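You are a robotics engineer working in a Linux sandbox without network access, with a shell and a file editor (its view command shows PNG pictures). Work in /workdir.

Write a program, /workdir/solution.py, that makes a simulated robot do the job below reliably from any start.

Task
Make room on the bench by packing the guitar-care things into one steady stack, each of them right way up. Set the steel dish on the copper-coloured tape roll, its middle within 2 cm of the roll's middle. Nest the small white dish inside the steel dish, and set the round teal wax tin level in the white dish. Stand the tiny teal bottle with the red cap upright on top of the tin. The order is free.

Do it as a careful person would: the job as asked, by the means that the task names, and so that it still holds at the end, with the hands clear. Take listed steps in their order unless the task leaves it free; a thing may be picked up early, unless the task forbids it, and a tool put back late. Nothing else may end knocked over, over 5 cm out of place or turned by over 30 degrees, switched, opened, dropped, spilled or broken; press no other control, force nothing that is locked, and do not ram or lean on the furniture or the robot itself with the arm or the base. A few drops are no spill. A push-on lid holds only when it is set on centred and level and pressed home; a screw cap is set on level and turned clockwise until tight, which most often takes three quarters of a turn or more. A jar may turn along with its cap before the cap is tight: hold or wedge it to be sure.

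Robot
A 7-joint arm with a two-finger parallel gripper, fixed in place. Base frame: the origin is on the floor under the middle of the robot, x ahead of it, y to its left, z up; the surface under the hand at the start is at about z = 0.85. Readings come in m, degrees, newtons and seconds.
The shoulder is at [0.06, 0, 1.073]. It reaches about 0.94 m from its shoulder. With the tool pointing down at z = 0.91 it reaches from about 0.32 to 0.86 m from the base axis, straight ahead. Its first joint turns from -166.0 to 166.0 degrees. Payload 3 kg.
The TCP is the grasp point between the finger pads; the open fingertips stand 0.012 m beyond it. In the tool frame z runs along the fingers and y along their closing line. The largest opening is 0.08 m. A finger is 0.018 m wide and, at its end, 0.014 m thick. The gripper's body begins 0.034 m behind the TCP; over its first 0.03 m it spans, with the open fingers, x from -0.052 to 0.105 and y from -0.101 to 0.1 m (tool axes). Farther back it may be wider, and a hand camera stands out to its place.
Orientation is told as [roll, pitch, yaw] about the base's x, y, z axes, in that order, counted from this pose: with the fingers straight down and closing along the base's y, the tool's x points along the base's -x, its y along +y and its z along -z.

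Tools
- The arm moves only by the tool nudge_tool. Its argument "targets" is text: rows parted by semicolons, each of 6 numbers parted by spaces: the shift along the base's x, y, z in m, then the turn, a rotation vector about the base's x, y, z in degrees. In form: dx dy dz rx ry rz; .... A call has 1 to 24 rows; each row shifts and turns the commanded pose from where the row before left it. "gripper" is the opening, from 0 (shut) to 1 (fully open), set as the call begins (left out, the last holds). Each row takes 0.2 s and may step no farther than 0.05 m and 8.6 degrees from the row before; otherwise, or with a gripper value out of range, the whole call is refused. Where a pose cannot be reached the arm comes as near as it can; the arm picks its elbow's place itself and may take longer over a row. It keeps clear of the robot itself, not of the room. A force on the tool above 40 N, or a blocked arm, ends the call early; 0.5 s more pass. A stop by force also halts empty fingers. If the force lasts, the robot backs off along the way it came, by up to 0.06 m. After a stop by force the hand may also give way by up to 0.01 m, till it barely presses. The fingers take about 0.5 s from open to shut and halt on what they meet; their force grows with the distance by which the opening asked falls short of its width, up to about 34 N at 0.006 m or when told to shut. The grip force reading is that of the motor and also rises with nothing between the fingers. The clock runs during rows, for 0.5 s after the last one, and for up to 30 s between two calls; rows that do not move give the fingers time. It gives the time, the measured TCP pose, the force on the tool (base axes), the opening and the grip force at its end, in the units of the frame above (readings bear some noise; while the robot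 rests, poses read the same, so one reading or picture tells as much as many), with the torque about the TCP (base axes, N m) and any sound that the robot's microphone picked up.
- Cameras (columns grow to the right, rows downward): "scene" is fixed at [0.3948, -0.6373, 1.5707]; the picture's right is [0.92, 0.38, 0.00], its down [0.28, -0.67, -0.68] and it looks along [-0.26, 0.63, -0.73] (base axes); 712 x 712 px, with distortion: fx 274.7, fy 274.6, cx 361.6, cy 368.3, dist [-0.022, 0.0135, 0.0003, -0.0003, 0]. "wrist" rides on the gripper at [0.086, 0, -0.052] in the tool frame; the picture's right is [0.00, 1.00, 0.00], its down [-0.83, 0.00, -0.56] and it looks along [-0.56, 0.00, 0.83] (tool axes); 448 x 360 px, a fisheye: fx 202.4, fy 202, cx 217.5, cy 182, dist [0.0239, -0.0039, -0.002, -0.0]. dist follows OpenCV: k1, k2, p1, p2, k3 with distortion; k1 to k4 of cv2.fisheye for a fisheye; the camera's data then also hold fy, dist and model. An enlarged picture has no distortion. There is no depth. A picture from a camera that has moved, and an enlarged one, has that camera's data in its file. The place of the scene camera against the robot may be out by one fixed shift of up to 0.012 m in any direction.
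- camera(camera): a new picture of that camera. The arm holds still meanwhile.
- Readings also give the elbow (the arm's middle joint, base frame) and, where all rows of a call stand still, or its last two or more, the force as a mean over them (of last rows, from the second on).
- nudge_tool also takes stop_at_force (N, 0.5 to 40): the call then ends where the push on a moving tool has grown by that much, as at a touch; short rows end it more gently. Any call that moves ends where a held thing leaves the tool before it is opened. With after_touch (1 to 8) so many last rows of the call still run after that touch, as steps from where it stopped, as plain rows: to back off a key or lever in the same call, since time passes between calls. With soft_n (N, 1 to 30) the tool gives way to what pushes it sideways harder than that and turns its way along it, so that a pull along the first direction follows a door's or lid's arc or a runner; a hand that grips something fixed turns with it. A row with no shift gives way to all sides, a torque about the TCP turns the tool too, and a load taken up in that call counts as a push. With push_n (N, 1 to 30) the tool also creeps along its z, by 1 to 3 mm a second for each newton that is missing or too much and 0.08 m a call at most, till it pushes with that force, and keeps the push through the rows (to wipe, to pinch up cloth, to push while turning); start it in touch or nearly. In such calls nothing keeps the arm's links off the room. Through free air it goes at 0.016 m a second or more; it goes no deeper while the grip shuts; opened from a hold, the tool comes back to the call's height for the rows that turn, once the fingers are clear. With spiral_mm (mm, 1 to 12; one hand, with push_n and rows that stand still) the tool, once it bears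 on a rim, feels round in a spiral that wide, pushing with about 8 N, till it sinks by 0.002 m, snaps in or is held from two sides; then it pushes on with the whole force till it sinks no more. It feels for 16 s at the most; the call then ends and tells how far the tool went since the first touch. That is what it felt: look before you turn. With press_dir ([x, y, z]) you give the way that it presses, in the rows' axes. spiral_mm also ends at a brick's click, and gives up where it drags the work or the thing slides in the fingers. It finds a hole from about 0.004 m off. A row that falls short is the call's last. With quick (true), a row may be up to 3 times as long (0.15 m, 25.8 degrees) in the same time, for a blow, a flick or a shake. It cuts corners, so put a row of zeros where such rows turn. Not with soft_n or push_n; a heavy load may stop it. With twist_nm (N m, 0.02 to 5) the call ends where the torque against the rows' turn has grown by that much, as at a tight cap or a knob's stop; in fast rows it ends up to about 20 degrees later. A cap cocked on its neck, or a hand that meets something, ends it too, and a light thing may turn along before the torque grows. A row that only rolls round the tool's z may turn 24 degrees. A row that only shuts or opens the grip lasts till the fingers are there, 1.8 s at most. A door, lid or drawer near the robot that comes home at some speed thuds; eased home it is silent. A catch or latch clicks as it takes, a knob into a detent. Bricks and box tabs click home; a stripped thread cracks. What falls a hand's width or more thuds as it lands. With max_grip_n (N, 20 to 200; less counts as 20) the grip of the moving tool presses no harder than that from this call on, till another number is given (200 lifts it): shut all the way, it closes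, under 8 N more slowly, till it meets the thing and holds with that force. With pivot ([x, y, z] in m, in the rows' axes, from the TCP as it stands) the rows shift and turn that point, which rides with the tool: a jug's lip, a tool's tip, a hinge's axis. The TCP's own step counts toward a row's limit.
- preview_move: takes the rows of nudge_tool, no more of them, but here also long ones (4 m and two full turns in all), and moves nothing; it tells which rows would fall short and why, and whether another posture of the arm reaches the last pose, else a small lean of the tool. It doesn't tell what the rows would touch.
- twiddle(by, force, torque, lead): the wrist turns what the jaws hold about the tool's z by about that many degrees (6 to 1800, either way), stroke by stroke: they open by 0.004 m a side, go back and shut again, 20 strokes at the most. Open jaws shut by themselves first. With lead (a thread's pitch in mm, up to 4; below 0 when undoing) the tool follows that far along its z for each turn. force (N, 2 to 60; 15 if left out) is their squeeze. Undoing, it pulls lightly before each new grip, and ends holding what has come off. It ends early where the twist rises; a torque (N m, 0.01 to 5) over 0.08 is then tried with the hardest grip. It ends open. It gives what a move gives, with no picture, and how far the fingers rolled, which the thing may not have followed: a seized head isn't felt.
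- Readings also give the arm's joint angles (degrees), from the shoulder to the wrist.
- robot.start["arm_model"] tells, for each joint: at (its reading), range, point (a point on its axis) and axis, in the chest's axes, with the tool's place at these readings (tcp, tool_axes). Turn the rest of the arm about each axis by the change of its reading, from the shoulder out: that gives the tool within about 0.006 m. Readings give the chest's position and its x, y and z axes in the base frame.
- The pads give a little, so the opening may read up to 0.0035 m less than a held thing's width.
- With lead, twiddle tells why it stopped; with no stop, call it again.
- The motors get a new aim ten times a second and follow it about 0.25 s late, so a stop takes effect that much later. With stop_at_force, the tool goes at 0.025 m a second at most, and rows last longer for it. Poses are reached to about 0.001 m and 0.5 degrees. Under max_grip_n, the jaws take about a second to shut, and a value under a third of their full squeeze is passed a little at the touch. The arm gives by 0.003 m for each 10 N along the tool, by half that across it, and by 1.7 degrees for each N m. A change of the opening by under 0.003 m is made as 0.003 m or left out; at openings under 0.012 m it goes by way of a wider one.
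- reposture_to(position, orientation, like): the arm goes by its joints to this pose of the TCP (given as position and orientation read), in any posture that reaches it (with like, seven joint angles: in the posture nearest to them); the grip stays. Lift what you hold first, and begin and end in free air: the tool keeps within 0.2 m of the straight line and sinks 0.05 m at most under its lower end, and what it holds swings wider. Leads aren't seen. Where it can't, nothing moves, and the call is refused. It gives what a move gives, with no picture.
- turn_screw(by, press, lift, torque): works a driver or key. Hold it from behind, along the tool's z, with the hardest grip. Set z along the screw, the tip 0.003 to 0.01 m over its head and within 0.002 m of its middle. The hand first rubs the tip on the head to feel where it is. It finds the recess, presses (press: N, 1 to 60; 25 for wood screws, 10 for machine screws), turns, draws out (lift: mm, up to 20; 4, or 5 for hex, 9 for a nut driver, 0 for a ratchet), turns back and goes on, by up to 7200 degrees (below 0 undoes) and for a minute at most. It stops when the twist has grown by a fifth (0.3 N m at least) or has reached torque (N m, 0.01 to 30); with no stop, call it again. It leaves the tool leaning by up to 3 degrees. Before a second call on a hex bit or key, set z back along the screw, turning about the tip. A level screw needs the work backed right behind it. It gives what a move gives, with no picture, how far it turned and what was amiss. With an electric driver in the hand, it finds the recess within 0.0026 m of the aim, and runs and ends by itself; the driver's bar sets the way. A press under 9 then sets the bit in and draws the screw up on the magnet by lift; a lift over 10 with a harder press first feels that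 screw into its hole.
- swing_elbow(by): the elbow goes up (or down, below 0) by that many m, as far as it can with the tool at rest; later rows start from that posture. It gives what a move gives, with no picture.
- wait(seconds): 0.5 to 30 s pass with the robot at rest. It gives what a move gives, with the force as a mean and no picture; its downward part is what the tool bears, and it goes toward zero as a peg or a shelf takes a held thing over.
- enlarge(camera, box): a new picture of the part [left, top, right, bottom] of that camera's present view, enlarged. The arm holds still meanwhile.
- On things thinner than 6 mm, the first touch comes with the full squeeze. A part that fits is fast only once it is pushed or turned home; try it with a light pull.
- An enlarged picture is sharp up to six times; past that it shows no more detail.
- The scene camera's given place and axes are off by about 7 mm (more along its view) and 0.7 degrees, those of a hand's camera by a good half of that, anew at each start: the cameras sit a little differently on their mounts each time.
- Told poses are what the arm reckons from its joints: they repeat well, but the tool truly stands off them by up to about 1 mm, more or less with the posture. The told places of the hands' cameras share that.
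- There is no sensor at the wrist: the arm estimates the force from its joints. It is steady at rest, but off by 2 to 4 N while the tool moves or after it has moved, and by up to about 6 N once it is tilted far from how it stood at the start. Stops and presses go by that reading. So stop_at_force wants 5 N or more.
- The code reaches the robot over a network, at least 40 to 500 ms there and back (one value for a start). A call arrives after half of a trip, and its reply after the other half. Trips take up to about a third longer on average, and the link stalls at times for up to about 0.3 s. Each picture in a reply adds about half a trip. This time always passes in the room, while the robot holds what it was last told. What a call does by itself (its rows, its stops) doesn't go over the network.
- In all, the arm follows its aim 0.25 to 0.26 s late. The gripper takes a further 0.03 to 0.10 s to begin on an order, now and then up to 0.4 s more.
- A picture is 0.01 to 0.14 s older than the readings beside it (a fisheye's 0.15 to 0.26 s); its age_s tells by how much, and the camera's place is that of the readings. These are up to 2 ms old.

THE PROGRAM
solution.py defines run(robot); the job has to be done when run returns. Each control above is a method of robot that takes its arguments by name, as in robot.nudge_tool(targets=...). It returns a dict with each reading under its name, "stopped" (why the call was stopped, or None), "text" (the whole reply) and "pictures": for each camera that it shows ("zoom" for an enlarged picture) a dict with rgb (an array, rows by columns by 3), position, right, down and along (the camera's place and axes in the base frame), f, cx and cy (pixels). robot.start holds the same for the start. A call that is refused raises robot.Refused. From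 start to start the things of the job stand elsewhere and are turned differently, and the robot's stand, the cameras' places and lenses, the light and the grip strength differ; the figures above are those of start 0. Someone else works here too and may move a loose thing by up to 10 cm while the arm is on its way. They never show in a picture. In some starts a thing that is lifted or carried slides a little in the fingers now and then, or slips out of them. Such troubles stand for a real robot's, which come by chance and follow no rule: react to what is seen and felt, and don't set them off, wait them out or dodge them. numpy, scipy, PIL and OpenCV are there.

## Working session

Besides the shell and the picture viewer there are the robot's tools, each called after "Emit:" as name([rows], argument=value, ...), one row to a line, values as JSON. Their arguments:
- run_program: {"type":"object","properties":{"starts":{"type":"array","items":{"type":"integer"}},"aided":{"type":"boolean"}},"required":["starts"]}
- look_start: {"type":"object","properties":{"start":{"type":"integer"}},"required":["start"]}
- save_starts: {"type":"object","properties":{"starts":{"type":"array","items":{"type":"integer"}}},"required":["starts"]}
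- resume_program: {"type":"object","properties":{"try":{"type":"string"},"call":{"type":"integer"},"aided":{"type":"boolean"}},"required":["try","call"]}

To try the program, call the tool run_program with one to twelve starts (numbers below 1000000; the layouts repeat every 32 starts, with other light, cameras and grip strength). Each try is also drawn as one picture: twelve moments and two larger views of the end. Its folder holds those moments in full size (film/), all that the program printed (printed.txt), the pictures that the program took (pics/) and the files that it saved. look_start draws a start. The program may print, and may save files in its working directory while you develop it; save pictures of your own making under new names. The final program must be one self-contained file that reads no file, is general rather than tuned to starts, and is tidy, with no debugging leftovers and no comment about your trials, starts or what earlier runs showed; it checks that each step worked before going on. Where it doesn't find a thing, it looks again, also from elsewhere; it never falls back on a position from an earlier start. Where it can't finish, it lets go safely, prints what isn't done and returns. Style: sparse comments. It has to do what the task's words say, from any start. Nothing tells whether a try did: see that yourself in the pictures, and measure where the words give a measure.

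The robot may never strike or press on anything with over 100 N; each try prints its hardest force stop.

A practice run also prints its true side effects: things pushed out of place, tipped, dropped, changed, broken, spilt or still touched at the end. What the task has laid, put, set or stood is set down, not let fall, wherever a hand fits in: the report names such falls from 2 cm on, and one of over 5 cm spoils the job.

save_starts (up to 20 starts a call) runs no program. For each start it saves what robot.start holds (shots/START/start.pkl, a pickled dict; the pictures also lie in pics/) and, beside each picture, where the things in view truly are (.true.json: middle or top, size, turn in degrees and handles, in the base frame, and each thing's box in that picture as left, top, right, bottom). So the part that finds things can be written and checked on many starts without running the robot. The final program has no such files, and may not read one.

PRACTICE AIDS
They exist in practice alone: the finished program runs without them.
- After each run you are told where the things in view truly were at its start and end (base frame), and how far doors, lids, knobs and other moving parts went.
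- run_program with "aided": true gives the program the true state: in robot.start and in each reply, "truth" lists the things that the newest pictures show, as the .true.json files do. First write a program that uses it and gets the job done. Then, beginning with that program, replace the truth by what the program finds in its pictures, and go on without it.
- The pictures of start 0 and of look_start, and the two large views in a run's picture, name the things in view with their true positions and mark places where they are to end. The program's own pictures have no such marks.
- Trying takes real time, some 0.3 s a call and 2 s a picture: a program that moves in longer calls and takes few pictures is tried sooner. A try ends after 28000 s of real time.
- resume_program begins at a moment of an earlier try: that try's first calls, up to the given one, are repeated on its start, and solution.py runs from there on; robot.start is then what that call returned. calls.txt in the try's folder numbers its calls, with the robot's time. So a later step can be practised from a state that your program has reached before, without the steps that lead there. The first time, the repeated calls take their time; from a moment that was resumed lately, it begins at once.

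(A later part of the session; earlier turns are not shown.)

```bash
cd /workdir; ls; cat build.sh; wc -l src/*; cat src/1_shapes.py src/2_vision.py
```

```text
base.py
bench.py
build.sh
clear.py
final.py
harness.py
he2.npy
ov.py
pics
runs
shots
showlog.py
shp.py
solution.py
src
src_v1
start0
t2.py
t3.py
t4.py
t5.py
tarm.py
tclr.py
tcoarse.py
tfit.py
tfit2.py
tprof.py
trel.py
v
vis.py
#!/bin/bash
cd /workdir; cat src/*.py > final.py
if [ "$1" = dev ]; then cat final.py harness.py > solution.py; [ -n "$2" ] && echo "def _plan(rng): return $2" >> solution.py; else cp final.py solution.py; fi
python3 -c "import solution" && wc -l final.py
  135 src/1_shapes.py
  396 src/2_vision.py
  171 src/3_arm.py
   92 src/4_eyes.py
  391 src/5_job.py
 1185 total
"""Stacks the steel dish, the white dish, the wax tin and the oil bottle on the copper tape roll."""
import time
from dataclasses import dataclass

import cv2
import numpy as np
from scipy.ndimage import distance_transform_edt
from scipy.optimize import least_squares
from scipy.spatial import cKDTree
from scipy.spatial.transform import Rotation

BENCH = 0.85
SHOULDER = np.array([0.06, 0.0])
UP = np.array([0.0, 0.0, 1.0])
DOWN = np.diag([-1.0, 1.0, -1.0])
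FULL_OPENING = 0.08
TIP = 0.012
CRUISE = BENCH + 0.16
SURE = 0.5
SETTLE = 0.3


@dataclass(frozen=True)
class Shape:
    """A round thing. Rings are (radius, height over its foot), in m."""
    name: str
    profile: tuple
    creases: tuple
    hollow: tuple = ()
    seat: float = 0.0  # height of the next thing's foot over this one's

    @property
    def radius(self):
        return max(r for r, _ in self.profile)

    @property
    def height(self):
        return self.profile[-1][1]


TAPE = Shape("tape roll", ((0.045, 0), (0.045, 0.025)), (1,), ((0.038, 0.025),), 0.015)
STEEL = Shape("steel dish", ((0.043, 0.012), (0.0499, 0.0301)), (1,),
              ((0.046, 0.028), (0.0417, 0.0136)), 0.014)
WHITE = Shape("white dish", ((0.0255, 0.0005), (0.034, 0.029)), (1,), ((0.0327, 0.0292),), 0.006)
TIN = Shape("wax tin", ((0.0238, 0.001), (0.025, 0.028), (0.023, 0.030)), (1, 2), (), 0.030)
BOTTLE = Shape("oil bottle", ((0.0100, 0), (0.0116, 0.002), (0.0116, 0.030), (0.0074, 0.035), (0.0074, 0.0442),
                              (0.006, 0.0462)), (3, 5))
STACK = (TAPE, STEEL, WHITE, TIN, BOTTLE)


@dataclass
class Place:
    """Where a thing is: the middle of its foot, its axis, and how much of its outline was seen."""
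    shape: Shape
    foot: np.ndarray
    axis: np.ndarray
    support: float = 0.0

    @property
    def top(self):
        return self.foot + self.shape.height * self.axis

    @property
    def middle(self):
        return self.foot + self.shape.height / 2 * self.axis

    @property
    def tilt(self):
        return angle_between(self.axis, UP)

    @property
    def lowest(self):
        slope = np.hypot(*self.axis[:2])
        return min(self.foot[2] + h * self.axis[2] - r * slope for r, h in self.shape.profile)

    def gaps(self, points):
        """The distance of each point from the thing, taken as a solid cylinder."""
        up = (points - self.middle) @ self.axis
        out = np.linalg.norm(points - self.middle - up[..., None] * self.axis, axis=-1)
        return np.hypot(np.maximum(out - self.shape.radius, 0), np.maximum(abs(up) - self.shape.height / 2, 0))


def unit(v):
    return v / np.maximum(np.linalg.norm(v, axis=-1, keepdims=True), 1e-12)


def angle_between(a, b):
    return float(np.degrees(np.arccos(np.clip(unit(a) @ unit(b), -1, 1))))


def turn(axis, degrees):
    return Rotation.from_rotvec(np.asarray(axis, float) * degrees, degrees=True).as_matrix()


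def turn_vector(matrix):
    return Rotation.from_matrix(matrix).as_rotvec(degrees=True)


def swing(a, b):
    """The least turn that takes direction a to direction b."""
    return turn(unit(np.cross(a, b) + [1e-9, 0, 0]), angle_between(a, b))


def heading(degrees):
    return np.array([np.cos(np.radians(degrees)), np.sin(np.radians(degrees)), 0.0])


def spokes_round(axis, count):
    return np.array([heading(360 * i / count) for i in range(count)]) @ swing(UP, axis).T


def bearing(point):
    return float(np.degrees(np.arctan2(point[1] - SHOULDER[1], point[0] - SHOULDER[0])))


def apart(a, b):
    return float(np.hypot(a[0] - b[0], a[1] - b[1]))


def at_height(point, z):
    return np.array([point[0], point[1], z])


def blur(picture, sigma):
    return cv2.GaussianBlur(picture, (0, 0), sigma)


def ramp(x, low, high):
    return np.clip((x - low) / (high - low), 0, 1)


def upright(shape, point, z=BENCH):
    return Place(shape, at_height(point, z), UP)


class View:
    """A picture with its camera, and the hand that may stand in front of it."""

    def __init__(self, picture, mount=np.zeros(6), hand=None):
        self.rgb = np.ascontiguousarray(picture["rgb"])
        axes = np.column_stack([picture[k] for k in ("right", "down", "along")])
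        self.centre = np.asarray(picture["position"]) + axes @ mount[:3]
        self.axes = axes @ Rotation.from_rotvec(mount[3:]).as_matrix()
        self.focal = np.array([picture["f"], picture.get("fy", picture["f"])])
        self.origin = np.array([picture["cx"], picture["cy"]])
        self.dist = np.asarray(picture.get("dist", np.zeros(5)), float)
        self.fisheye = picture.get("model") == "fisheye"
        self.size = np.array(self.rgb.shape[1::-1])
        self.hand = hand
        self.smooth = blur(self.rgb.astype(np.float32), 0.8)

    def project(self, points):
        x, y, z = np.moveaxis((points - self.centre) @ self.axes, -1, 0)
        if self.fisheye:
            r = np.maximum(np.hypot(x, y), 1e-9)
            a = np.arctan2(r, z)
            gain = a * np.polyval([*self.dist[3::-1], 1], a * a) / r
            flat = np.stack([x * gain, y * gain], -1)
        else:
            k1, k2, p1, p2, k3 = self.dist
            x, y = x / np.maximum(z, 1e-3), y / np.maximum(z, 1e-3)
            r2 = x * x + y * y
            gain = np.polyval([k3, k2, k1, 1], np.minimum(r2, 4))
            flat = np.stack([x * gain + 2 * p1 * x * y + p2 * (r2 + 2 * x * x),
                             y * gain + 2 * p2 * x * y + p1 * (r2 + 2 * y * y)], -1)
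        return flat * self.focal + self.origin

    def shows(self, points):
        pixels = self.project(points)
        seen = np.all((pixels > 2) & (pixels < self.size - 3), -1)
        seen &= (points - self.centre) @ self.axes[:, 2] > 0.01
        if self.fisheye:
            seen &= np.linalg.norm(pixels - self.size / 2, axis=-1) < self.size[0] / 2 - 8
        return seen & ~self.behind_hand(points)

    def behind_hand(self, points):
        hidden = np.zeros(points.shape[:-1], bool)
        if self.hand is None:
            return hidden
        pose, opening = self.hand
        boxes = [((-0.024, -0.105, -0.1), (0.024, 0.105, -0.033))]
        for side in (-1, 1):
            for inner, outer, back, front in ((-0.0005, 0.016, -0.008, 0.013), (0.005, 0.03, -0.034, -0.006)):
                ys = sorted(side * (opening / 2 + np.array([inner, outer])))
                boxes.append(((-0.011, ys[0], back), (0.011, ys[1], front)))
        start = (self.centre - pose.tcp) @ pose.axes
        rays = (points - self.centre) @ pose.axes + 1e-9
        for low, high in boxes:
            a, b = (low - start) / rays, (high - start) / rays
            enter, leave = np.minimum(a, b).max(-1), np.maximum(a, b).min(-1)
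            hidden |= (enter < leave) & (enter < 1) & (leave > 0)
        return hidden

    def sample(self, pixels):
        pixels = np.clip(pixels, -1e4, 1e4).astype(np.float32)
        return cv2.remap(self.smooth, pixels[..., 0], pixels[..., 1], cv2.INTER_LINEAR,
                         borderMode=cv2.BORDER_REPLICATE)

    def slide(self, points, z):
        """Where the rays through these points reach the height z."""
        return points + (self.centre - points) * (z - points[..., 2:]) / (self.centre[2] - points[..., 2:])

    def colours(self, points):
        return self.sample(self.project(points))

    def plan(self, middle, half, z, cell):
        """The picture laid on a level square: its points, their colours and which are in view."""
        steps = np.arange(-half, half + cell / 2, cell)
        x, y = np.meshgrid(middle[0] + steps, middle[1] + steps)
        points = np.stack([x, y, np.full_like(x, z)], -1)
        return points, self.colours(points), self.shows(points)


def tones(rgb):
    """Lightness, warmth (red over blue) and greenness (green over red), as logarithms."""
    r, g, b = np.moveaxis(np.log(rgb + np.float32(10)), -1, 0)
    return (r + g + b) / 3, r - b, g - r


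def tealness(rgb):
    _, warm, green = tones(rgb)
    return ramp(green, 0.04, 0.16) * ramp(warm + green, -0.45, -0.3)


def redness(rgb):
    _, warm, green = tones(rgb)
    return ramp(-green, 0.45, 0.7) * ramp(warm + green, 0.3, 0.12)


def paint(view, place):
    """How well, from 0 to 1, the tin or the bottle has its colours there."""
    def share(hue, radius, *heights):
        rings = np.reshape(heights, (-1, 1, 1)) * place.axis + radius * spokes_round(place.axis, 12)
        seen = view.shows(place.foot + rings)
        return (hue(view.colours(place.foot + rings)) * seen).sum() / max(seen.sum(), 1)

    if place.shape is BOTTLE:
        return min(share(tealness, 0.01, 0.005, 0.015, 0.027), share(redness, 0.004, 0.038, 0.043))
    return share(tealness, 0.018, 0.015, 0.028) if place.shape is TIN else 1.0


def spot_round(view, shape, middle, half, z=BENCH):
    """Likely places of an upright dish, roll or tin, from its rim and colour: (score, place)."""
    cell = 0.002
    points, rgb, seen = view.plan(middle, half + 0.08, z + shape.height, cell)
    rgb = blur(rgb, 0.6)
    logs = np.log(rgb + 20)
    dx, dy = (cv2.Sobel(logs, cv2.CV_32F, *order, scale=1 / 8) for order in ((1, 0), (0, 1)))
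    even, odd, power = (dx * dx - dy * dy).sum(-1), 2 * (dx * dy).sum(-1), (dx * dx + dy * dy).sum(-1)
    weight = cv2.erode(seen.astype(np.float32), np.ones((5, 5))) / (power + 0.05 ** 2)
    steps = np.arange(-40, 41) * cell
    radii, angles = np.hypot(*np.meshgrid(steps, steps)), np.arctan2(steps[:, None], steps[None])

    def mean(field, inner, outer, pattern=1):
        band = (radii >= inner) & (radii <= outer)
        return cv2.filter2D(field.astype(np.float32), -1, (band * pattern / band.sum()).astype(np.float32))

    r = shape.radius
    edge = (r - (0.009 if shape in (TAPE, STEEL) else 0.003), r + 0.002)
    score = mean(even * weight, *edge, np.cos(2 * angles)) + mean(odd * weight, *edge, np.sin(2 * angles))
    light, warm, _ = tones(rgb)
    teal, copper = tealness(rgb), ramp(warm, 0.6, 0.9)
    core = mean(light, 0, 0.7 * r)
    lift = core - mean(light, r + 0.004, r + 0.014)
    if shape is TAPE:
        glare = ramp(mean(light, r - 0.006, r - 0.001) - core, 0.3, 0.6)
        score *= np.maximum(ramp(mean(copper, r - 0.006, r - 0.001), 0.1, 0.5), glare)
        score *= ramp(mean(copper, r + 0.006, r + 0.016), 0.9, 0.5)
    elif shape is TIN:
        score *= ramp(mean(teal, 0, r), 0.15, 0.5) * ramp(mean(teal, r + 0.004, r + 0.014), 0.8, 0.5)
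    else:
        score *= ramp(lift, *((0.05, 0.3) if shape is WHITE else (-0.3, 0.1)))
        score *= ramp(mean(copper, 0, r), 0.5, 0.25) * ramp(mean(teal, 0, r), 0.9, 0.6)
    return [(s, upright(shape, p, z)) for s, p in peaks(score, points, middle, half, 0.1)]


def spot_bottle(view, middle, half, z=BENCH):
    """Likely places of the bottle, as a small red patch beside a teal one: (score, place)."""
    cell = 0.0015
    points, rgb, seen = view.plan(middle, half + 0.04, z + 0.042, cell)
    red, teal = redness(rgb) * seen, tealness(rgb) * seen
    near, wide = (blur(red, s / cell) for s in (0.005, 0.02))
    beside = cv2.dilate(blur(teal, 0.003 / cell),
                        cv2.getStructuringElement(cv2.MORPH_ELLIPSE, (31, 31)))
    score = (near - 1.5 * wide) * (0.3 + 0.7 * ramp(beside, 0.05, 0.4))
    return [(s, upright(BOTTLE, p, z)) for s, p in peaks(score, points, middle, half, 0.05)]


def spot(view, shape, middle, half, z=BENCH):
    if shape is BOTTLE:
        return spot_bottle(view, middle, half, z)
    return spot_round(view, shape, middle, half, z)


def peaks(score, points, middle, half, least):
    score = score * (np.linalg.norm(points[..., :2] - middle[:2], axis=-1) <= half)
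    found = (score > least) & (score == cv2.dilate(score, np.ones((25, 25))))
    return sorted(zip(score[found].tolist(), points[found]), key=lambda s: -s[0])[:4]


def shaded_by(place, points, eye):
    """Which points the thing hides from the eye."""
    radii, heights = np.transpose(place.shape.profile)
    levels = np.linspace(heights[0], heights[-1], 12)
    rays = eye - points
    along = (levels - ((points - place.foot) @ place.axis)[:, None]) / (rays @ place.axis + 1e-9)[:, None]
    off = points[:, None] + along[..., None] * rays[:, None] - place.foot - levels[:, None] * place.axis
    return np.any((along > 0.002) & (np.linalg.norm(off, axis=-1) < np.interp(levels, heights, radii) - 3e-4), 1)


def outline(place, view, others=()):
    """Points and tangents of the edges of a thing that the view should show."""
    shape, axis = place.shape, place.axis
    eye = view.centre - place.foot
    up = eye @ axis
    out = np.linalg.norm(eye - up * axis) + 1e-9
    first = (eye - up * axis) / out
    second = np.cross(axis, first)
    angles = np.linspace(0, 2 * np.pi, 72, endpoint=False)[:, None]
    spokes = np.cos(angles) * first + np.sin(angles) * second
    profile = [(0, shape.profile[0][1]), *shape.profile, (0, shape.height)]
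    walls = list(zip(profile, profile[1:]))
    facing = [(h1 - h0) * (out * np.cos(angles[:, 0]) - r0) > (r1 - r0) * (up - h0) for (r0, h0), (r1, h1) in walls]
    parts = []
    for i, (r, h) in enumerate(shape.profile):
        keep = (facing[i] | facing[i + 1]) if i in shape.creases else (facing[i] ^ facing[i + 1])
        parts.append((place.foot + h * axis + r * spokes[keep], np.cross(axis, spokes[keep])))
    for (r0, h0), (r1, h1) in walls[1:-1]:
        cosine = (r0 + (r1 - r0) / (h1 - h0) * (up - h0)) / out
        if abs(cosine) < 1:
            for side in (-1, 1):
                spoke = cosine * first + side * np.sqrt(1 - cosine ** 2) * second
                ends = place.foot + h0 * axis + r0 * spoke, place.foot + h1 * axis + r1 * spoke
                line = np.linspace(*ends, int((h1 - h0) / min(0.002, shape.radius / 12)) + 2)[1:-1]
                parts.append((line, np.tile(unit(ends[1] - ends[0]), (len(line), 1))))
    points, tangents = (np.vstack(p) for p in zip(*parts))
    keep = ~shaded_by(place, points, view.centre)
    points, tangents = points[keep], tangents[keep]
    for r, h in shape.hollow:
        ring = place.foot + h * axis + r * spokes
        exits = ring + (view.centre - ring) * (shape.height - h) / (up - h) - place.top
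        keep = (np.linalg.norm(exits, axis=1) < shape.radius - 0.001) & (up > shape.height)
        points, tangents = np.vstack([points, ring[keep]]), np.vstack([tangents, np.cross(axis, spokes[keep])])
    keep = view.shows(points)
    for other in others:
        keep &= ~shaded_by(other, points, view.centre)
    return points[keep], tangents[keep]


def edge_offsets(view, pixels, normals, reach):
    """Offsets in px and strengths (0 to 1) of the four best edges across each outline point."""
    step = 0.5
    offsets = np.arange(-np.ceil(reach) - 2, np.ceil(reach) + 2.1, step)
    line = pixels[:, None] + offsets[:, None] * normals[:, None]
    along = (normals[:, ::-1] * [-1, 1])[:, None]
    strip = np.log(sum(view.sample(line + k * along) for k in (-2, 0, 2)) / 3 + 30)
    slope = np.linalg.norm(strip[:, 2:] - strip[:, :-2], axis=-1)
    before, here, after = slope[:, :-2], slope[:, 1:-1], slope[:, 2:]
    strength = np.where((here > before) & (here >= after), here ** 2 / (here ** 2 + 0.04 ** 2), 0)
    exact = offsets[2:-2] + step * (after - before) / np.maximum(2 * (2 * here - before - after), 1e-9)
    best = np.argsort(-strength, axis=1)[:, :4]
    return np.take_along_axis(exact, best, 1), np.take_along_axis(strength, best, 1)


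def best_change(effect, offsets, strengths, sharp, done, rng):
    """The change, in units of its leeway, that lays most outline points on edges."""
    count, freedoms = effect.shape

    def weights(changes):
        miss = (offsets - (changes @ effect.T)[..., None]) / sharp
        return strengths * np.exp(-0.5 * miss ** 2)

    def rating(changes):
        return weights(changes).max(-1).sum(-1) - 0.5 * ((changes + done) ** 2).sum(-1)

    def solve(rows, values, weight):
        lhs = np.swapaxes(rows * weight[..., None], -1, -2) / sharp ** 2
        rhs = lhs @ values[..., None] - done[:, None]
        return np.linalg.solve(lhs @ rows + np.eye(freedoms), rhs)[..., 0]

    odds = strengths.ravel() + 1e-9
    draw = rng.choice(odds.size, (1500, freedoms), p=odds / odds.sum())
    changes = solve(effect[draw // offsets.shape[1]], offsets.ravel()[draw], np.ones(draw.shape))
    changes = np.vstack([np.zeros(freedoms), changes[np.argsort(-rating(changes))[:24]]])
    for _ in range(8):
        weight = weights(changes)
        changes = solve(effect, offsets[np.arange(count), weight.argmax(-1)], weight.max(-1))
    return changes[np.argmax(rating(changes))]


def fit(view, guess, shift, lean, others=()):
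    """Moves the guess, with a leeway of shift (m) and lean (degrees), till its outline lies on edges."""
    leeway = np.r_[np.broadcast_to(shift, 3), np.radians(np.broadcast_to(lean, 3))]
    free = leeway > 0
    place, done = Place(guess.shape, guess.foot, guess.axis), np.zeros(free.sum())
    pixel = np.linalg.norm(view.centre - guess.top) / view.focal[0]
    widest = 2 * max(leeway[:3].max(), 0.03 * leeway[3:].max(), 0.001)
    rng = np.random.default_rng(0)
    for reach, sharp in ((widest, widest / 12), (widest / 2, widest / 25), (0.002, 2e-4), (0.001, 2e-4)):
        points, tangents = outline(place, view, others)
        if len(points) < 16:
            return place
        pixels = view.project(points)
        normals = unit(view.project(points + 1e-4 * tangents) - pixels)[:, ::-1] * [-1, 1]
        moves = [*np.eye(3), *(np.cross(a, points - place.top) for a in np.eye(3))]
        effect = np.column_stack([((view.project(points + 1e-4 * m) - pixels) * normals).sum(1) for m in moves])
        offsets, strengths = edge_offsets(view, pixels, normals, reach / pixel)
        effect, sharp = (effect * leeway * 1e4)[:, free], max(sharp / pixel, 0.7)
        change = best_change(effect, offsets, strengths, sharp, done, rng)
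        done = done + change
        step = np.zeros(6)
        step[free] = change * leeway[free]
        axis = Rotation.from_rotvec(step[3:]).apply(place.axis)
        place = Place(place.shape, place.top + step[:3] - place.shape.height * axis, axis)
    hit = abs(offsets - (effect @ change)[:, None]) < 1.5 * sharp
    place.support = float((strengths * hit).max(1).mean() * ramp(paint(view, place), 0.1, 0.3))
    return place


def best_fit(view, guess, shift, lean, others=()):
    """The best of several fits, begun at and around the guess."""
    rng = np.random.default_rng(0)
    best = fit(view, guess, shift, lean, others)
    for _ in range(5):
        if best.support > 0.72:
            break
        axis = turn(rng.normal(0, 0.5, 3), lean) @ guess.axis
        start = Place(guess.shape, guess.foot + rng.normal(0, 0.5, 3) * shift, axis)
        best = max(best, fit(view, start, shift, lean, others), key=lambda place: place.support)
    return best


def bench_normal(view, middle):
    """The direction across the bench, away from the robot, from the straight edges around a point."""
    _, rgb, seen = view.plan(middle, 0.25, BENCH + 0.03, 0.002)
    light = blur(tones(rgb)[0], 1.5)
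    dx, dy = (cv2.Scharr(light, cv2.CV_32F, *order, scale=1 / 32) for order in ((1, 0), (0, 1)))
    weight = ramp(np.hypot(dx, dy), 0.03, 0.1) * cv2.erode(seen.astype(np.float32), np.ones((9, 9)))
    turns = np.round(np.degrees(np.arctan2(dy, dx)) - bearing(middle) + 45).astype(int) % 90
    votes = np.bincount(turns.ravel(), weight.ravel(), 90)
    return bearing(middle) + np.convolve(votes, np.ones(5), "same").argmax() - 45


class Survey:
    """What stands around a point, from the edges on which three views agree."""

    def __init__(self, views, middle):
        self.views, self.middle = views, middle
        first = views[0]
        ground, _, _ = first.plan(middle, 0.18, BENCH + 0.02, 0.0015)
        levels = np.arange(BENCH - 0.012, BENCH + 0.14, 0.003)

        def detail(view, z):
            logs = np.log(view.colours(first.slide(ground, z)) + 30)
            return logs - blur(logs, 2.5)

        def mismatch(a, b):
            return (blur(((a - b) ** 2).sum(-1), 2) + 1e-4) / (blur((a * a + b * b).sum(-1), 2) + 1e-4)

        model = detail(first, BENCH)
        costs = np.array([np.mean([mismatch(model, detail(view, z)) for view in views[1:]], 0) for z in levels])
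        best, cost = costs.argmin(0), costs.min(0)
        rival = np.where(abs(np.arange(len(levels))[:, None, None] - best) > 3, costs, np.inf).min(0)
        points = first.slide(ground, levels[best][..., None])
        sure = (cost < 0.35) & (rival > 1.5 * cost + 0.05) & (best > 0) & (best < len(levels) - 1)
        sure &= np.all([view.shows(points) for view in views], 0)
        slope = sum((g * g).sum(-1) for g in np.gradient(model, axis=(0, 1)))
        self.points = points[sure]
        self.edges = points[sure & (slope > 0.5 * cv2.dilate(slope, np.ones((9, 9))))]

    def guesses(self, shape):
        """Places, in any attitude, that the thing may have."""
        places = self.bottle_guesses() if shape is BOTTLE else self.rim_guesses(shape)
        return [place for place in places if place.lowest > BENCH - 0.008]

    def bottle_guesses(self):
        """The cap is where all views see red; the body lies on its most teal side."""
        first = self.views[0]
        ball = np.random.default_rng(0).normal(0, 0.004, (60, 3))
        axes = [turn(spoke, tilt) @ UP for tilt, count in ((0, 1), (30, 9), (60, 16), (90, 24), (115, 16))
                for spoke in spokes_round(UP, count)]
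        for _, spotted in spot_bottle(first, self.middle, 0.18, BENCH - 0.02)[:2]:
            ray = first.slide(spotted.top - 0.005 * UP, np.arange(BENCH + 0.008, BENCH + 0.12, 0.002)[:, None])
            red = np.prod([redness(view.colours(ray[:, None] + ball)) for view in self.views], 0).mean(1)
            places = [Place(BOTTLE, ray[red.argmax()] - 0.041 * axis, axis) for axis in axes]
            yield from sorted(places, key=lambda place: -sum(paint(view, place) for view in self.views))[:5]

    def rim_guesses(self, shape):
        """Circles of the thing's size through the edges, taken as its top or its foot."""
        if len(self.edges) < 30:
            return
        radius, tree = shape.radius, cKDTree(self.edges)
        a, b, c = np.random.default_rng(0).choice(self.edges, (3, 1000000))
        u, v = b - a, c - a
        normals = np.cross(u, v)
        area = (normals ** 2).sum(1, keepdims=True) + 1e-15
        inward = np.cross((u * u).sum(1)[:, None] * v - (v * v).sum(1)[:, None] * u, normals) / (2 * area)
        keep = (abs(np.linalg.norm(inward, axis=1) / radius - 1) < 0.08) & (area[:, 0] > radius ** 4)
        middles, normals, spokes = (a + inward)[keep], unit(normals[keep]), unit(inward[keep])
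        rings = [middles + radius * (x * spokes + y * np.cross(normals, spokes)) for x, y, _ in spokes_round(UP, 24)]
        scores = np.exp(-(tree.query(rings)[0] / 0.004) ** 2).mean(0)
        for _ in range(4):
            if scores.max(initial=0) < 0.25:
                return
            middle, normal = middles[scores.argmax()], normals[scores.argmax()]
            scores[(np.linalg.norm(middles - middle, axis=1) < 0.01) & (abs(normals @ normal) > 0.93)] = 0
            for axis in (normal, -normal):
                yield Place(shape, middle - shape.height * axis, axis)
                yield Place(shape, middle, axis)


class Relief:
    """The free room around a thing; whatever a survey saw is taken to reach down to the bench."""
    CELL = 0.003

    def __init__(self, survey, place, stack=()):
        self.corner = at_height(place.foot, BENCH) - [0.21, 0.21, 0]
        cells = self.corner + self.CELL * np.moveaxis(np.indices((141, 141, 60)), 0, -1)
        points = survey.points[(place.gaps(survey.points) > 0.008) & (survey.points[:, 2] > BENCH + 0.012)]
        points = np.vstack([points, *(cells[member.gaps(cells) == 0] for member in stack)])
        tops = np.zeros(cells.shape[:2])
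        np.maximum.at(tops, self.index(points, cells.shape[:3])[:2], points[:, 2])
        depth = tops[..., None] - cells[..., 2]
        self.field = self.CELL * distance_transform_edt(depth < 0) - np.maximum(depth, 0)

    def index(self, points, size):
        return tuple(np.clip(np.round((points - self.corner) / self.CELL).astype(int), 0, np.array(size) - 1).T)

    def room(self, points):
        """The least distance of the points from anything; below 0 inside it."""
        return self.field[self.index(points, self.field.shape)].min()
```

```bash
cd /workdir; cat src/3_arm.py src/4_eyes.py
```

```text
class Setback(Exception):
    """A step went wrong; it may be tried again."""


class Impasse(Setback):
    """A step can't even be begun."""


@dataclass
class Pose:
    tcp: np.ndarray
    axes: np.ndarray

    def moved(self, shift):
        return Pose(self.tcp + shift, self.axes)

    def backed(self, distance):
        return self.moved(-distance * self.axes[:, 2])

    def at_least(self, z):
        return self.moved(max(0, z - self.tcp[2]) * UP)

    def within(self, radius):
        return self.moved(min(0, radius - apart(self.tcp, SHOULDER)) * heading(bearing(self.tcp)))

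    def to_tool(self, place):
        return Place(place.shape, (place.foot - self.tcp) @ self.axes, place.axis @ self.axes)

    def to_base(self, place):
        return Place(place.shape, self.tcp + self.axes @ place.foot, self.axes @ place.axis)

    @property
    def lean(self):
        return angle_between(self.axes[:, 2], -UP)

    @property
    def attitude(self):
        """The yaw, counted from the hand's bearing, and the lean, as a turn vector in the yawed axes."""
        lean = swing(-UP, self.axes[:, 2])
        closing = lean.T @ self.axes[:, 1]
        yaw = np.degrees(np.arctan2(-closing[0], closing[1]))
        return np.r_[(yaw - bearing(self.tcp) + 135) % 360 - 135, turn(UP, -yaw) @ turn_vector(lean)]


def posed(tcp, yaw=0.0, lean=(0, 0, 0)):
    return Pose(tcp, turn(UP, bearing(tcp) + yaw) @ turn(lean, 1) @ DOWN)


def around(angle, radius, z):
    return at_height(SHOULDER, z) + radius * heading(angle)


def row(a, b):
    return np.r_[b.tcp - a.tcp, turn_vector(b.axes @ a.axes.T)]


def route(start, end, step):
    """Poses along the straight line, bent so as to keep off the robot's own stand."""
    first, last = start.attitude, end.attitude
    angles = bearing(start.tcp), bearing(end.tcp)
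    if abs(angles[1] - angles[0]) > 130:
        attitude = (first + last) / 2
        half = posed(around(np.mean(angles), 0.36, (start.tcp[2] + end.tcp[2]) / 2), attitude[0], attitude[1:])
        return route(start, half, step) + route(half, end, step)
    nearest = min(0.33, apart(start.tcp, SHOULDER), apart(end.tcp, SHOULDER))

    def at(share):
        tcp, attitude = start.tcp + share * (end.tcp - start.tcp), first + share * (last - first)
        tcp = tcp + max(0, nearest - apart(tcp, SHOULDER)) * heading(bearing(tcp))
        return posed(tcp, attitude[0], attitude[1:])

    shares = np.linspace(0, 1, 40)
    poses = [at(share) for share in shares]
    rows = np.array([row(a, b) for a, b in zip(poses, poses[1:])])
    sizes = np.maximum(np.linalg.norm(rows[:, :3], axis=1) / step, np.linalg.norm(rows[:, 3:], axis=1) / 7.5)
    total = np.r_[0, np.cumsum(sizes + 1e-6)]
    marks = np.linspace(0, total[-1], int(np.ceil(total[-1])) + 1)[1:]
    return [at(share) for share in np.interp(marks, total, shares)]


class Arm:
    def __init__(self, robot):
        self.robot = robot
        self.model = {key: np.array(value) for key, value in robot.start["arm_model"].items()}
        self.chest = np.array(robot.start["chest position"])
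        self.note(robot.start)

    def note(self, reply):
        axes = Rotation.from_euler("xyz", reply["orientation"], degrees=True).as_matrix() @ DOWN
        self.pose = Pose(np.array(reply["position"]), axes)
        self.opening, self.joints = reply["opening"], reply["joint angles"]

    def send(self, rows, **options):
        """Runs the rows; tells why they were stopped, if they were."""
        for i in range(0, len(rows), 24):
            targets = "; ".join(" ".join(f"{value:.5f}" for value in r) for r in rows[i:i + 24])
            reply = self.robot.nudge_tool(targets=targets, **options)
            self.note(reply)
            if reply["stopped"]:
                return reply["stopped"]
        return None

    def move(self, end, step=0.04, **options):
        poses = [self.pose, *route(self.pose, end, step), end]
        return self.send([row(a, b) for a, b in zip(poses, poses[1:])], **options)

    def go(self, end, step=0.04, within=0.003, **options):
        """Moves to the pose, and insists on arriving."""
        for _ in range(3):
            stopped = self.move(end, step, **options)
            if stopped:
                raise Setback(stopped)
            miss = row(self.pose, end)
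            miss = max(np.linalg.norm(miss[:3]), 0.001 * np.linalg.norm(miss[3:]))
            if miss < within:
                return
        if miss > 0.004:
            raise Setback("the arm can't reach a pose")

    def travel(self, end):
        """Takes the empty hand over everything low, and round the front of everything tall, to the pose."""
        poses = [self.pose.at_least(CRUISE), end.at_least(CRUISE), end]
        if abs(bearing(end.tcp) - bearing(self.pose.tcp)) > 25:
            poses[1:1] = poses[0].within(0.6), poses[1].within(0.6)
        for pose in poses:
            if np.linalg.norm(row(self.pose, pose)) > 0.003:
                self.go(pose)

    def untwist(self):
        """Brings the elbow back over the arm once it has wandered far to one side."""
        if abs(self.joints[2]) > 60:
            pose = posed(around(bearing(self.pose.tcp), 0.42, BENCH + 0.33))
            self.travel(pose)
            orientation = Rotation.from_matrix(pose.axes @ DOWN).as_euler("xyz", degrees=True)
            self.note(self.robot.reposture_to(position=pose.tcp.tolist(), orientation=orientation.tolist(),
                                              like=self.posture(pose).tolist()))

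    def grip(self, width):
        self.send([np.zeros(6)] * 2, gripper=min(1.0, width / FULL_OPENING))

    def forward(self, joints):
        """The tool's pose at these joint angles, how each joint moves it, and the place of the wrist."""
        axes, shift, points, pivots = np.eye(3), self.chest, [], []
        for point, pivot, change in zip(self.model["point"], self.model["axis"], joints - self.model["at"]):
            points.append(shift + axes @ point)
            pivots.append(axes @ pivot)
            axes = axes @ turn(unit(pivot), change)
            shift = points[-1] - axes @ point
        pose = Pose(shift + axes @ self.model["tcp"], axes @ self.model["tool_axes"].T)
        return pose, np.hstack([np.radians(np.cross(pivots, pose.tcp - points)), pivots]).T, points[5]

    def posture(self, pose):
        """Joint angles for the pose, with the elbow up, the wrist well off the bench and play in every joint."""
        joints = np.array([bearing(pose.tcp), 25, 0, 110, 0, 60, -pose.attitude[0]])
        low, high = (self.model["range"] + [5, -5]).T
        low[1:4], high[2] = (-65, 0, 44), 0
        weight = np.array([200, 200, 200, 1, 1, 1])
        for _ in range(25):
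            now, effect, wrist = self.forward(joints)
            miss = row(now, pose) * weight
            if np.linalg.norm(miss) < 0.1:
                return joints if wrist[2] > BENCH + 0.135 else None
            effect = effect * weight[:, None] * (high > low)
            change = np.linalg.solve(effect.T @ effect + 0.002 * np.eye(7), effect.T @ miss)
            joints = np.clip(joints + change * min(1, 30 / abs(change).max()), low, high)
        return None

    def reaches(self, *poses):
        return all(self.posture(pose) is not None for pose in poses)


class Eyes:
    """The two cameras, with the wrist camera's true seat on the hand."""

    def __init__(self, robot, arm):
        self.robot, self.arm = robot, arm
        self.mount = np.zeros(6)
        self.first, self.first_pose = robot.start["pictures"]["wrist"], arm.pose
        self.start_views = [View(robot.start["pictures"]["scene"]), self.on_hand(self.first)]

    def on_hand(self, picture):
        return View(picture, self.mount, (self.arm.pose, self.arm.opening))

    def scene(self):
        return View(self.robot.camera(camera="scene")["pictures"]["scene"])

    def wide(self):
        time.sleep(SETTLE)
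        return self.on_hand(self.robot.camera(camera="wrist")["pictures"]["wrist"])

    def close_up(self, *places, margin=0.012):
        """An enlarged wrist picture that holds these places."""
        then, now = self.first_pose, self.arm.pose
        rims = [end + (place.shape.radius + margin) * swing(UP, place.axis) @ heading(angle)
                for place in places for end in (place.foot, place.top) for angle in range(0, 360, 30)]
        first = self.start_views[1]
        pixels = first.project(then.tcp + (np.array(rims) - now.tcp) @ now.axes @ then.axes.T)
        low, high = pixels.min(0), pixels.max(0)
        side = int(np.clip((high - low).max(), first.size[0] / 6, first.size[1] - 40))
        left, top = np.clip((low + high - side) / 2, 0, first.size - side - 1).astype(int).tolist()
        time.sleep(SETTLE)
        reply = self.robot.enlarge(camera="wrist", box=[left, top, left + side, top + side])
        return self.on_hand(reply["pictures"]["zoom"])

    def measure(self, guess, shift=(0.005, 0.005, 0.003), lean=3, others=()):
        """The thing's place, from a close-up of the guess; None if it isn't there."""
        place = best_fit(self.close_up(guess), guess, shift, lean, others)
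        return place if place.support > SURE else None

    def search(self, view, shape, middle, z=BENCH, others=()):
        """The thing's place, if it stands at that height near middle."""
        for _, guess in spot(view, shape, middle, 0.15, z)[:3]:
            place = self.measure(guess, (0.008, 0.008, 0.006), others=others)
            if place and abs(place.foot[2] - z) < 0.02:
                return place
        return None

    def survey(self, middle):
        start, views = self.arm.pose, []
        way = bearing(start.tcp) + (180 if apart(start.tcp, SHOULDER) > 0.42 else 0)
        for shift in (0, 0.05 * heading(way), 0.05 * heading(way + 90)):
            if views:
                self.arm.go(start.moved(shift))
            views.append(self.close_up(upright(TAPE, middle), margin=0.12))
        return Survey(views, middle)

    def search_fallen(self, survey, shape, stack):
        """The thing's place, however it lies."""
        places = [fit(survey.views[0], guess, 0.003, 8, stack) for guess in survey.guesses(shape)]
        for guess in sorted(places, key=lambda place: -place.support)[:2]:
            place = self.measure(guess, 0.003, 5, stack)
            if place and place.lowest > BENCH - 0.008:
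                return place
        return None

    def calibrate(self, tape):
        """Finds how the wrist camera really sits, from views all round the roll."""
        self.mount = np.zeros(6)
        sights = []
        for yaw, height in ((-60, 0.19), (-60, 0.09), (30, 0.09), (120, 0.09), (120, 0.19)):
            radius = np.clip(apart(tape.foot, SHOULDER), 0.33, 0.76)
            self.arm.go(posed(around(bearing(tape.foot), radius, BENCH + height), yaw))
            view = self.close_up(tape, margin=0.02)
            tape = best_fit(view, tape, (0.008, 0.008, 0.004), 1)
            if tape.support < SURE:
                raise Setback("the tape roll is no longer where it was")
            sights.append((view, (tape.top - view.centre) @ view.axes, tape.axis @ view.axes))

        def misfit(x):
            top, twist = at_height(x[6:], BENCH + TAPE.height), Rotation.from_rotvec(x[3:6])
            parts = [x[:3] / 0.006, x[3:6] / 0.007]
            for view, seen, axis in sights:
                parts.append((view.centre + view.axes @ (x[:3] + twist.apply(seen)) - top) / 0.0004)
                parts.append((view.axes @ twist.apply(axis) - UP) / 0.006)
            return np.concatenate(parts)

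        solved = least_squares(misfit, np.r_[self.mount, tape.foot[:2]], x_scale=0.001)
        if abs(solved.fun).max() > 5:
            raise Setback("the views of the tape roll disagree")
        self.mount = solved.x[:6]
        return upright(TAPE, solved.x[6:])
```

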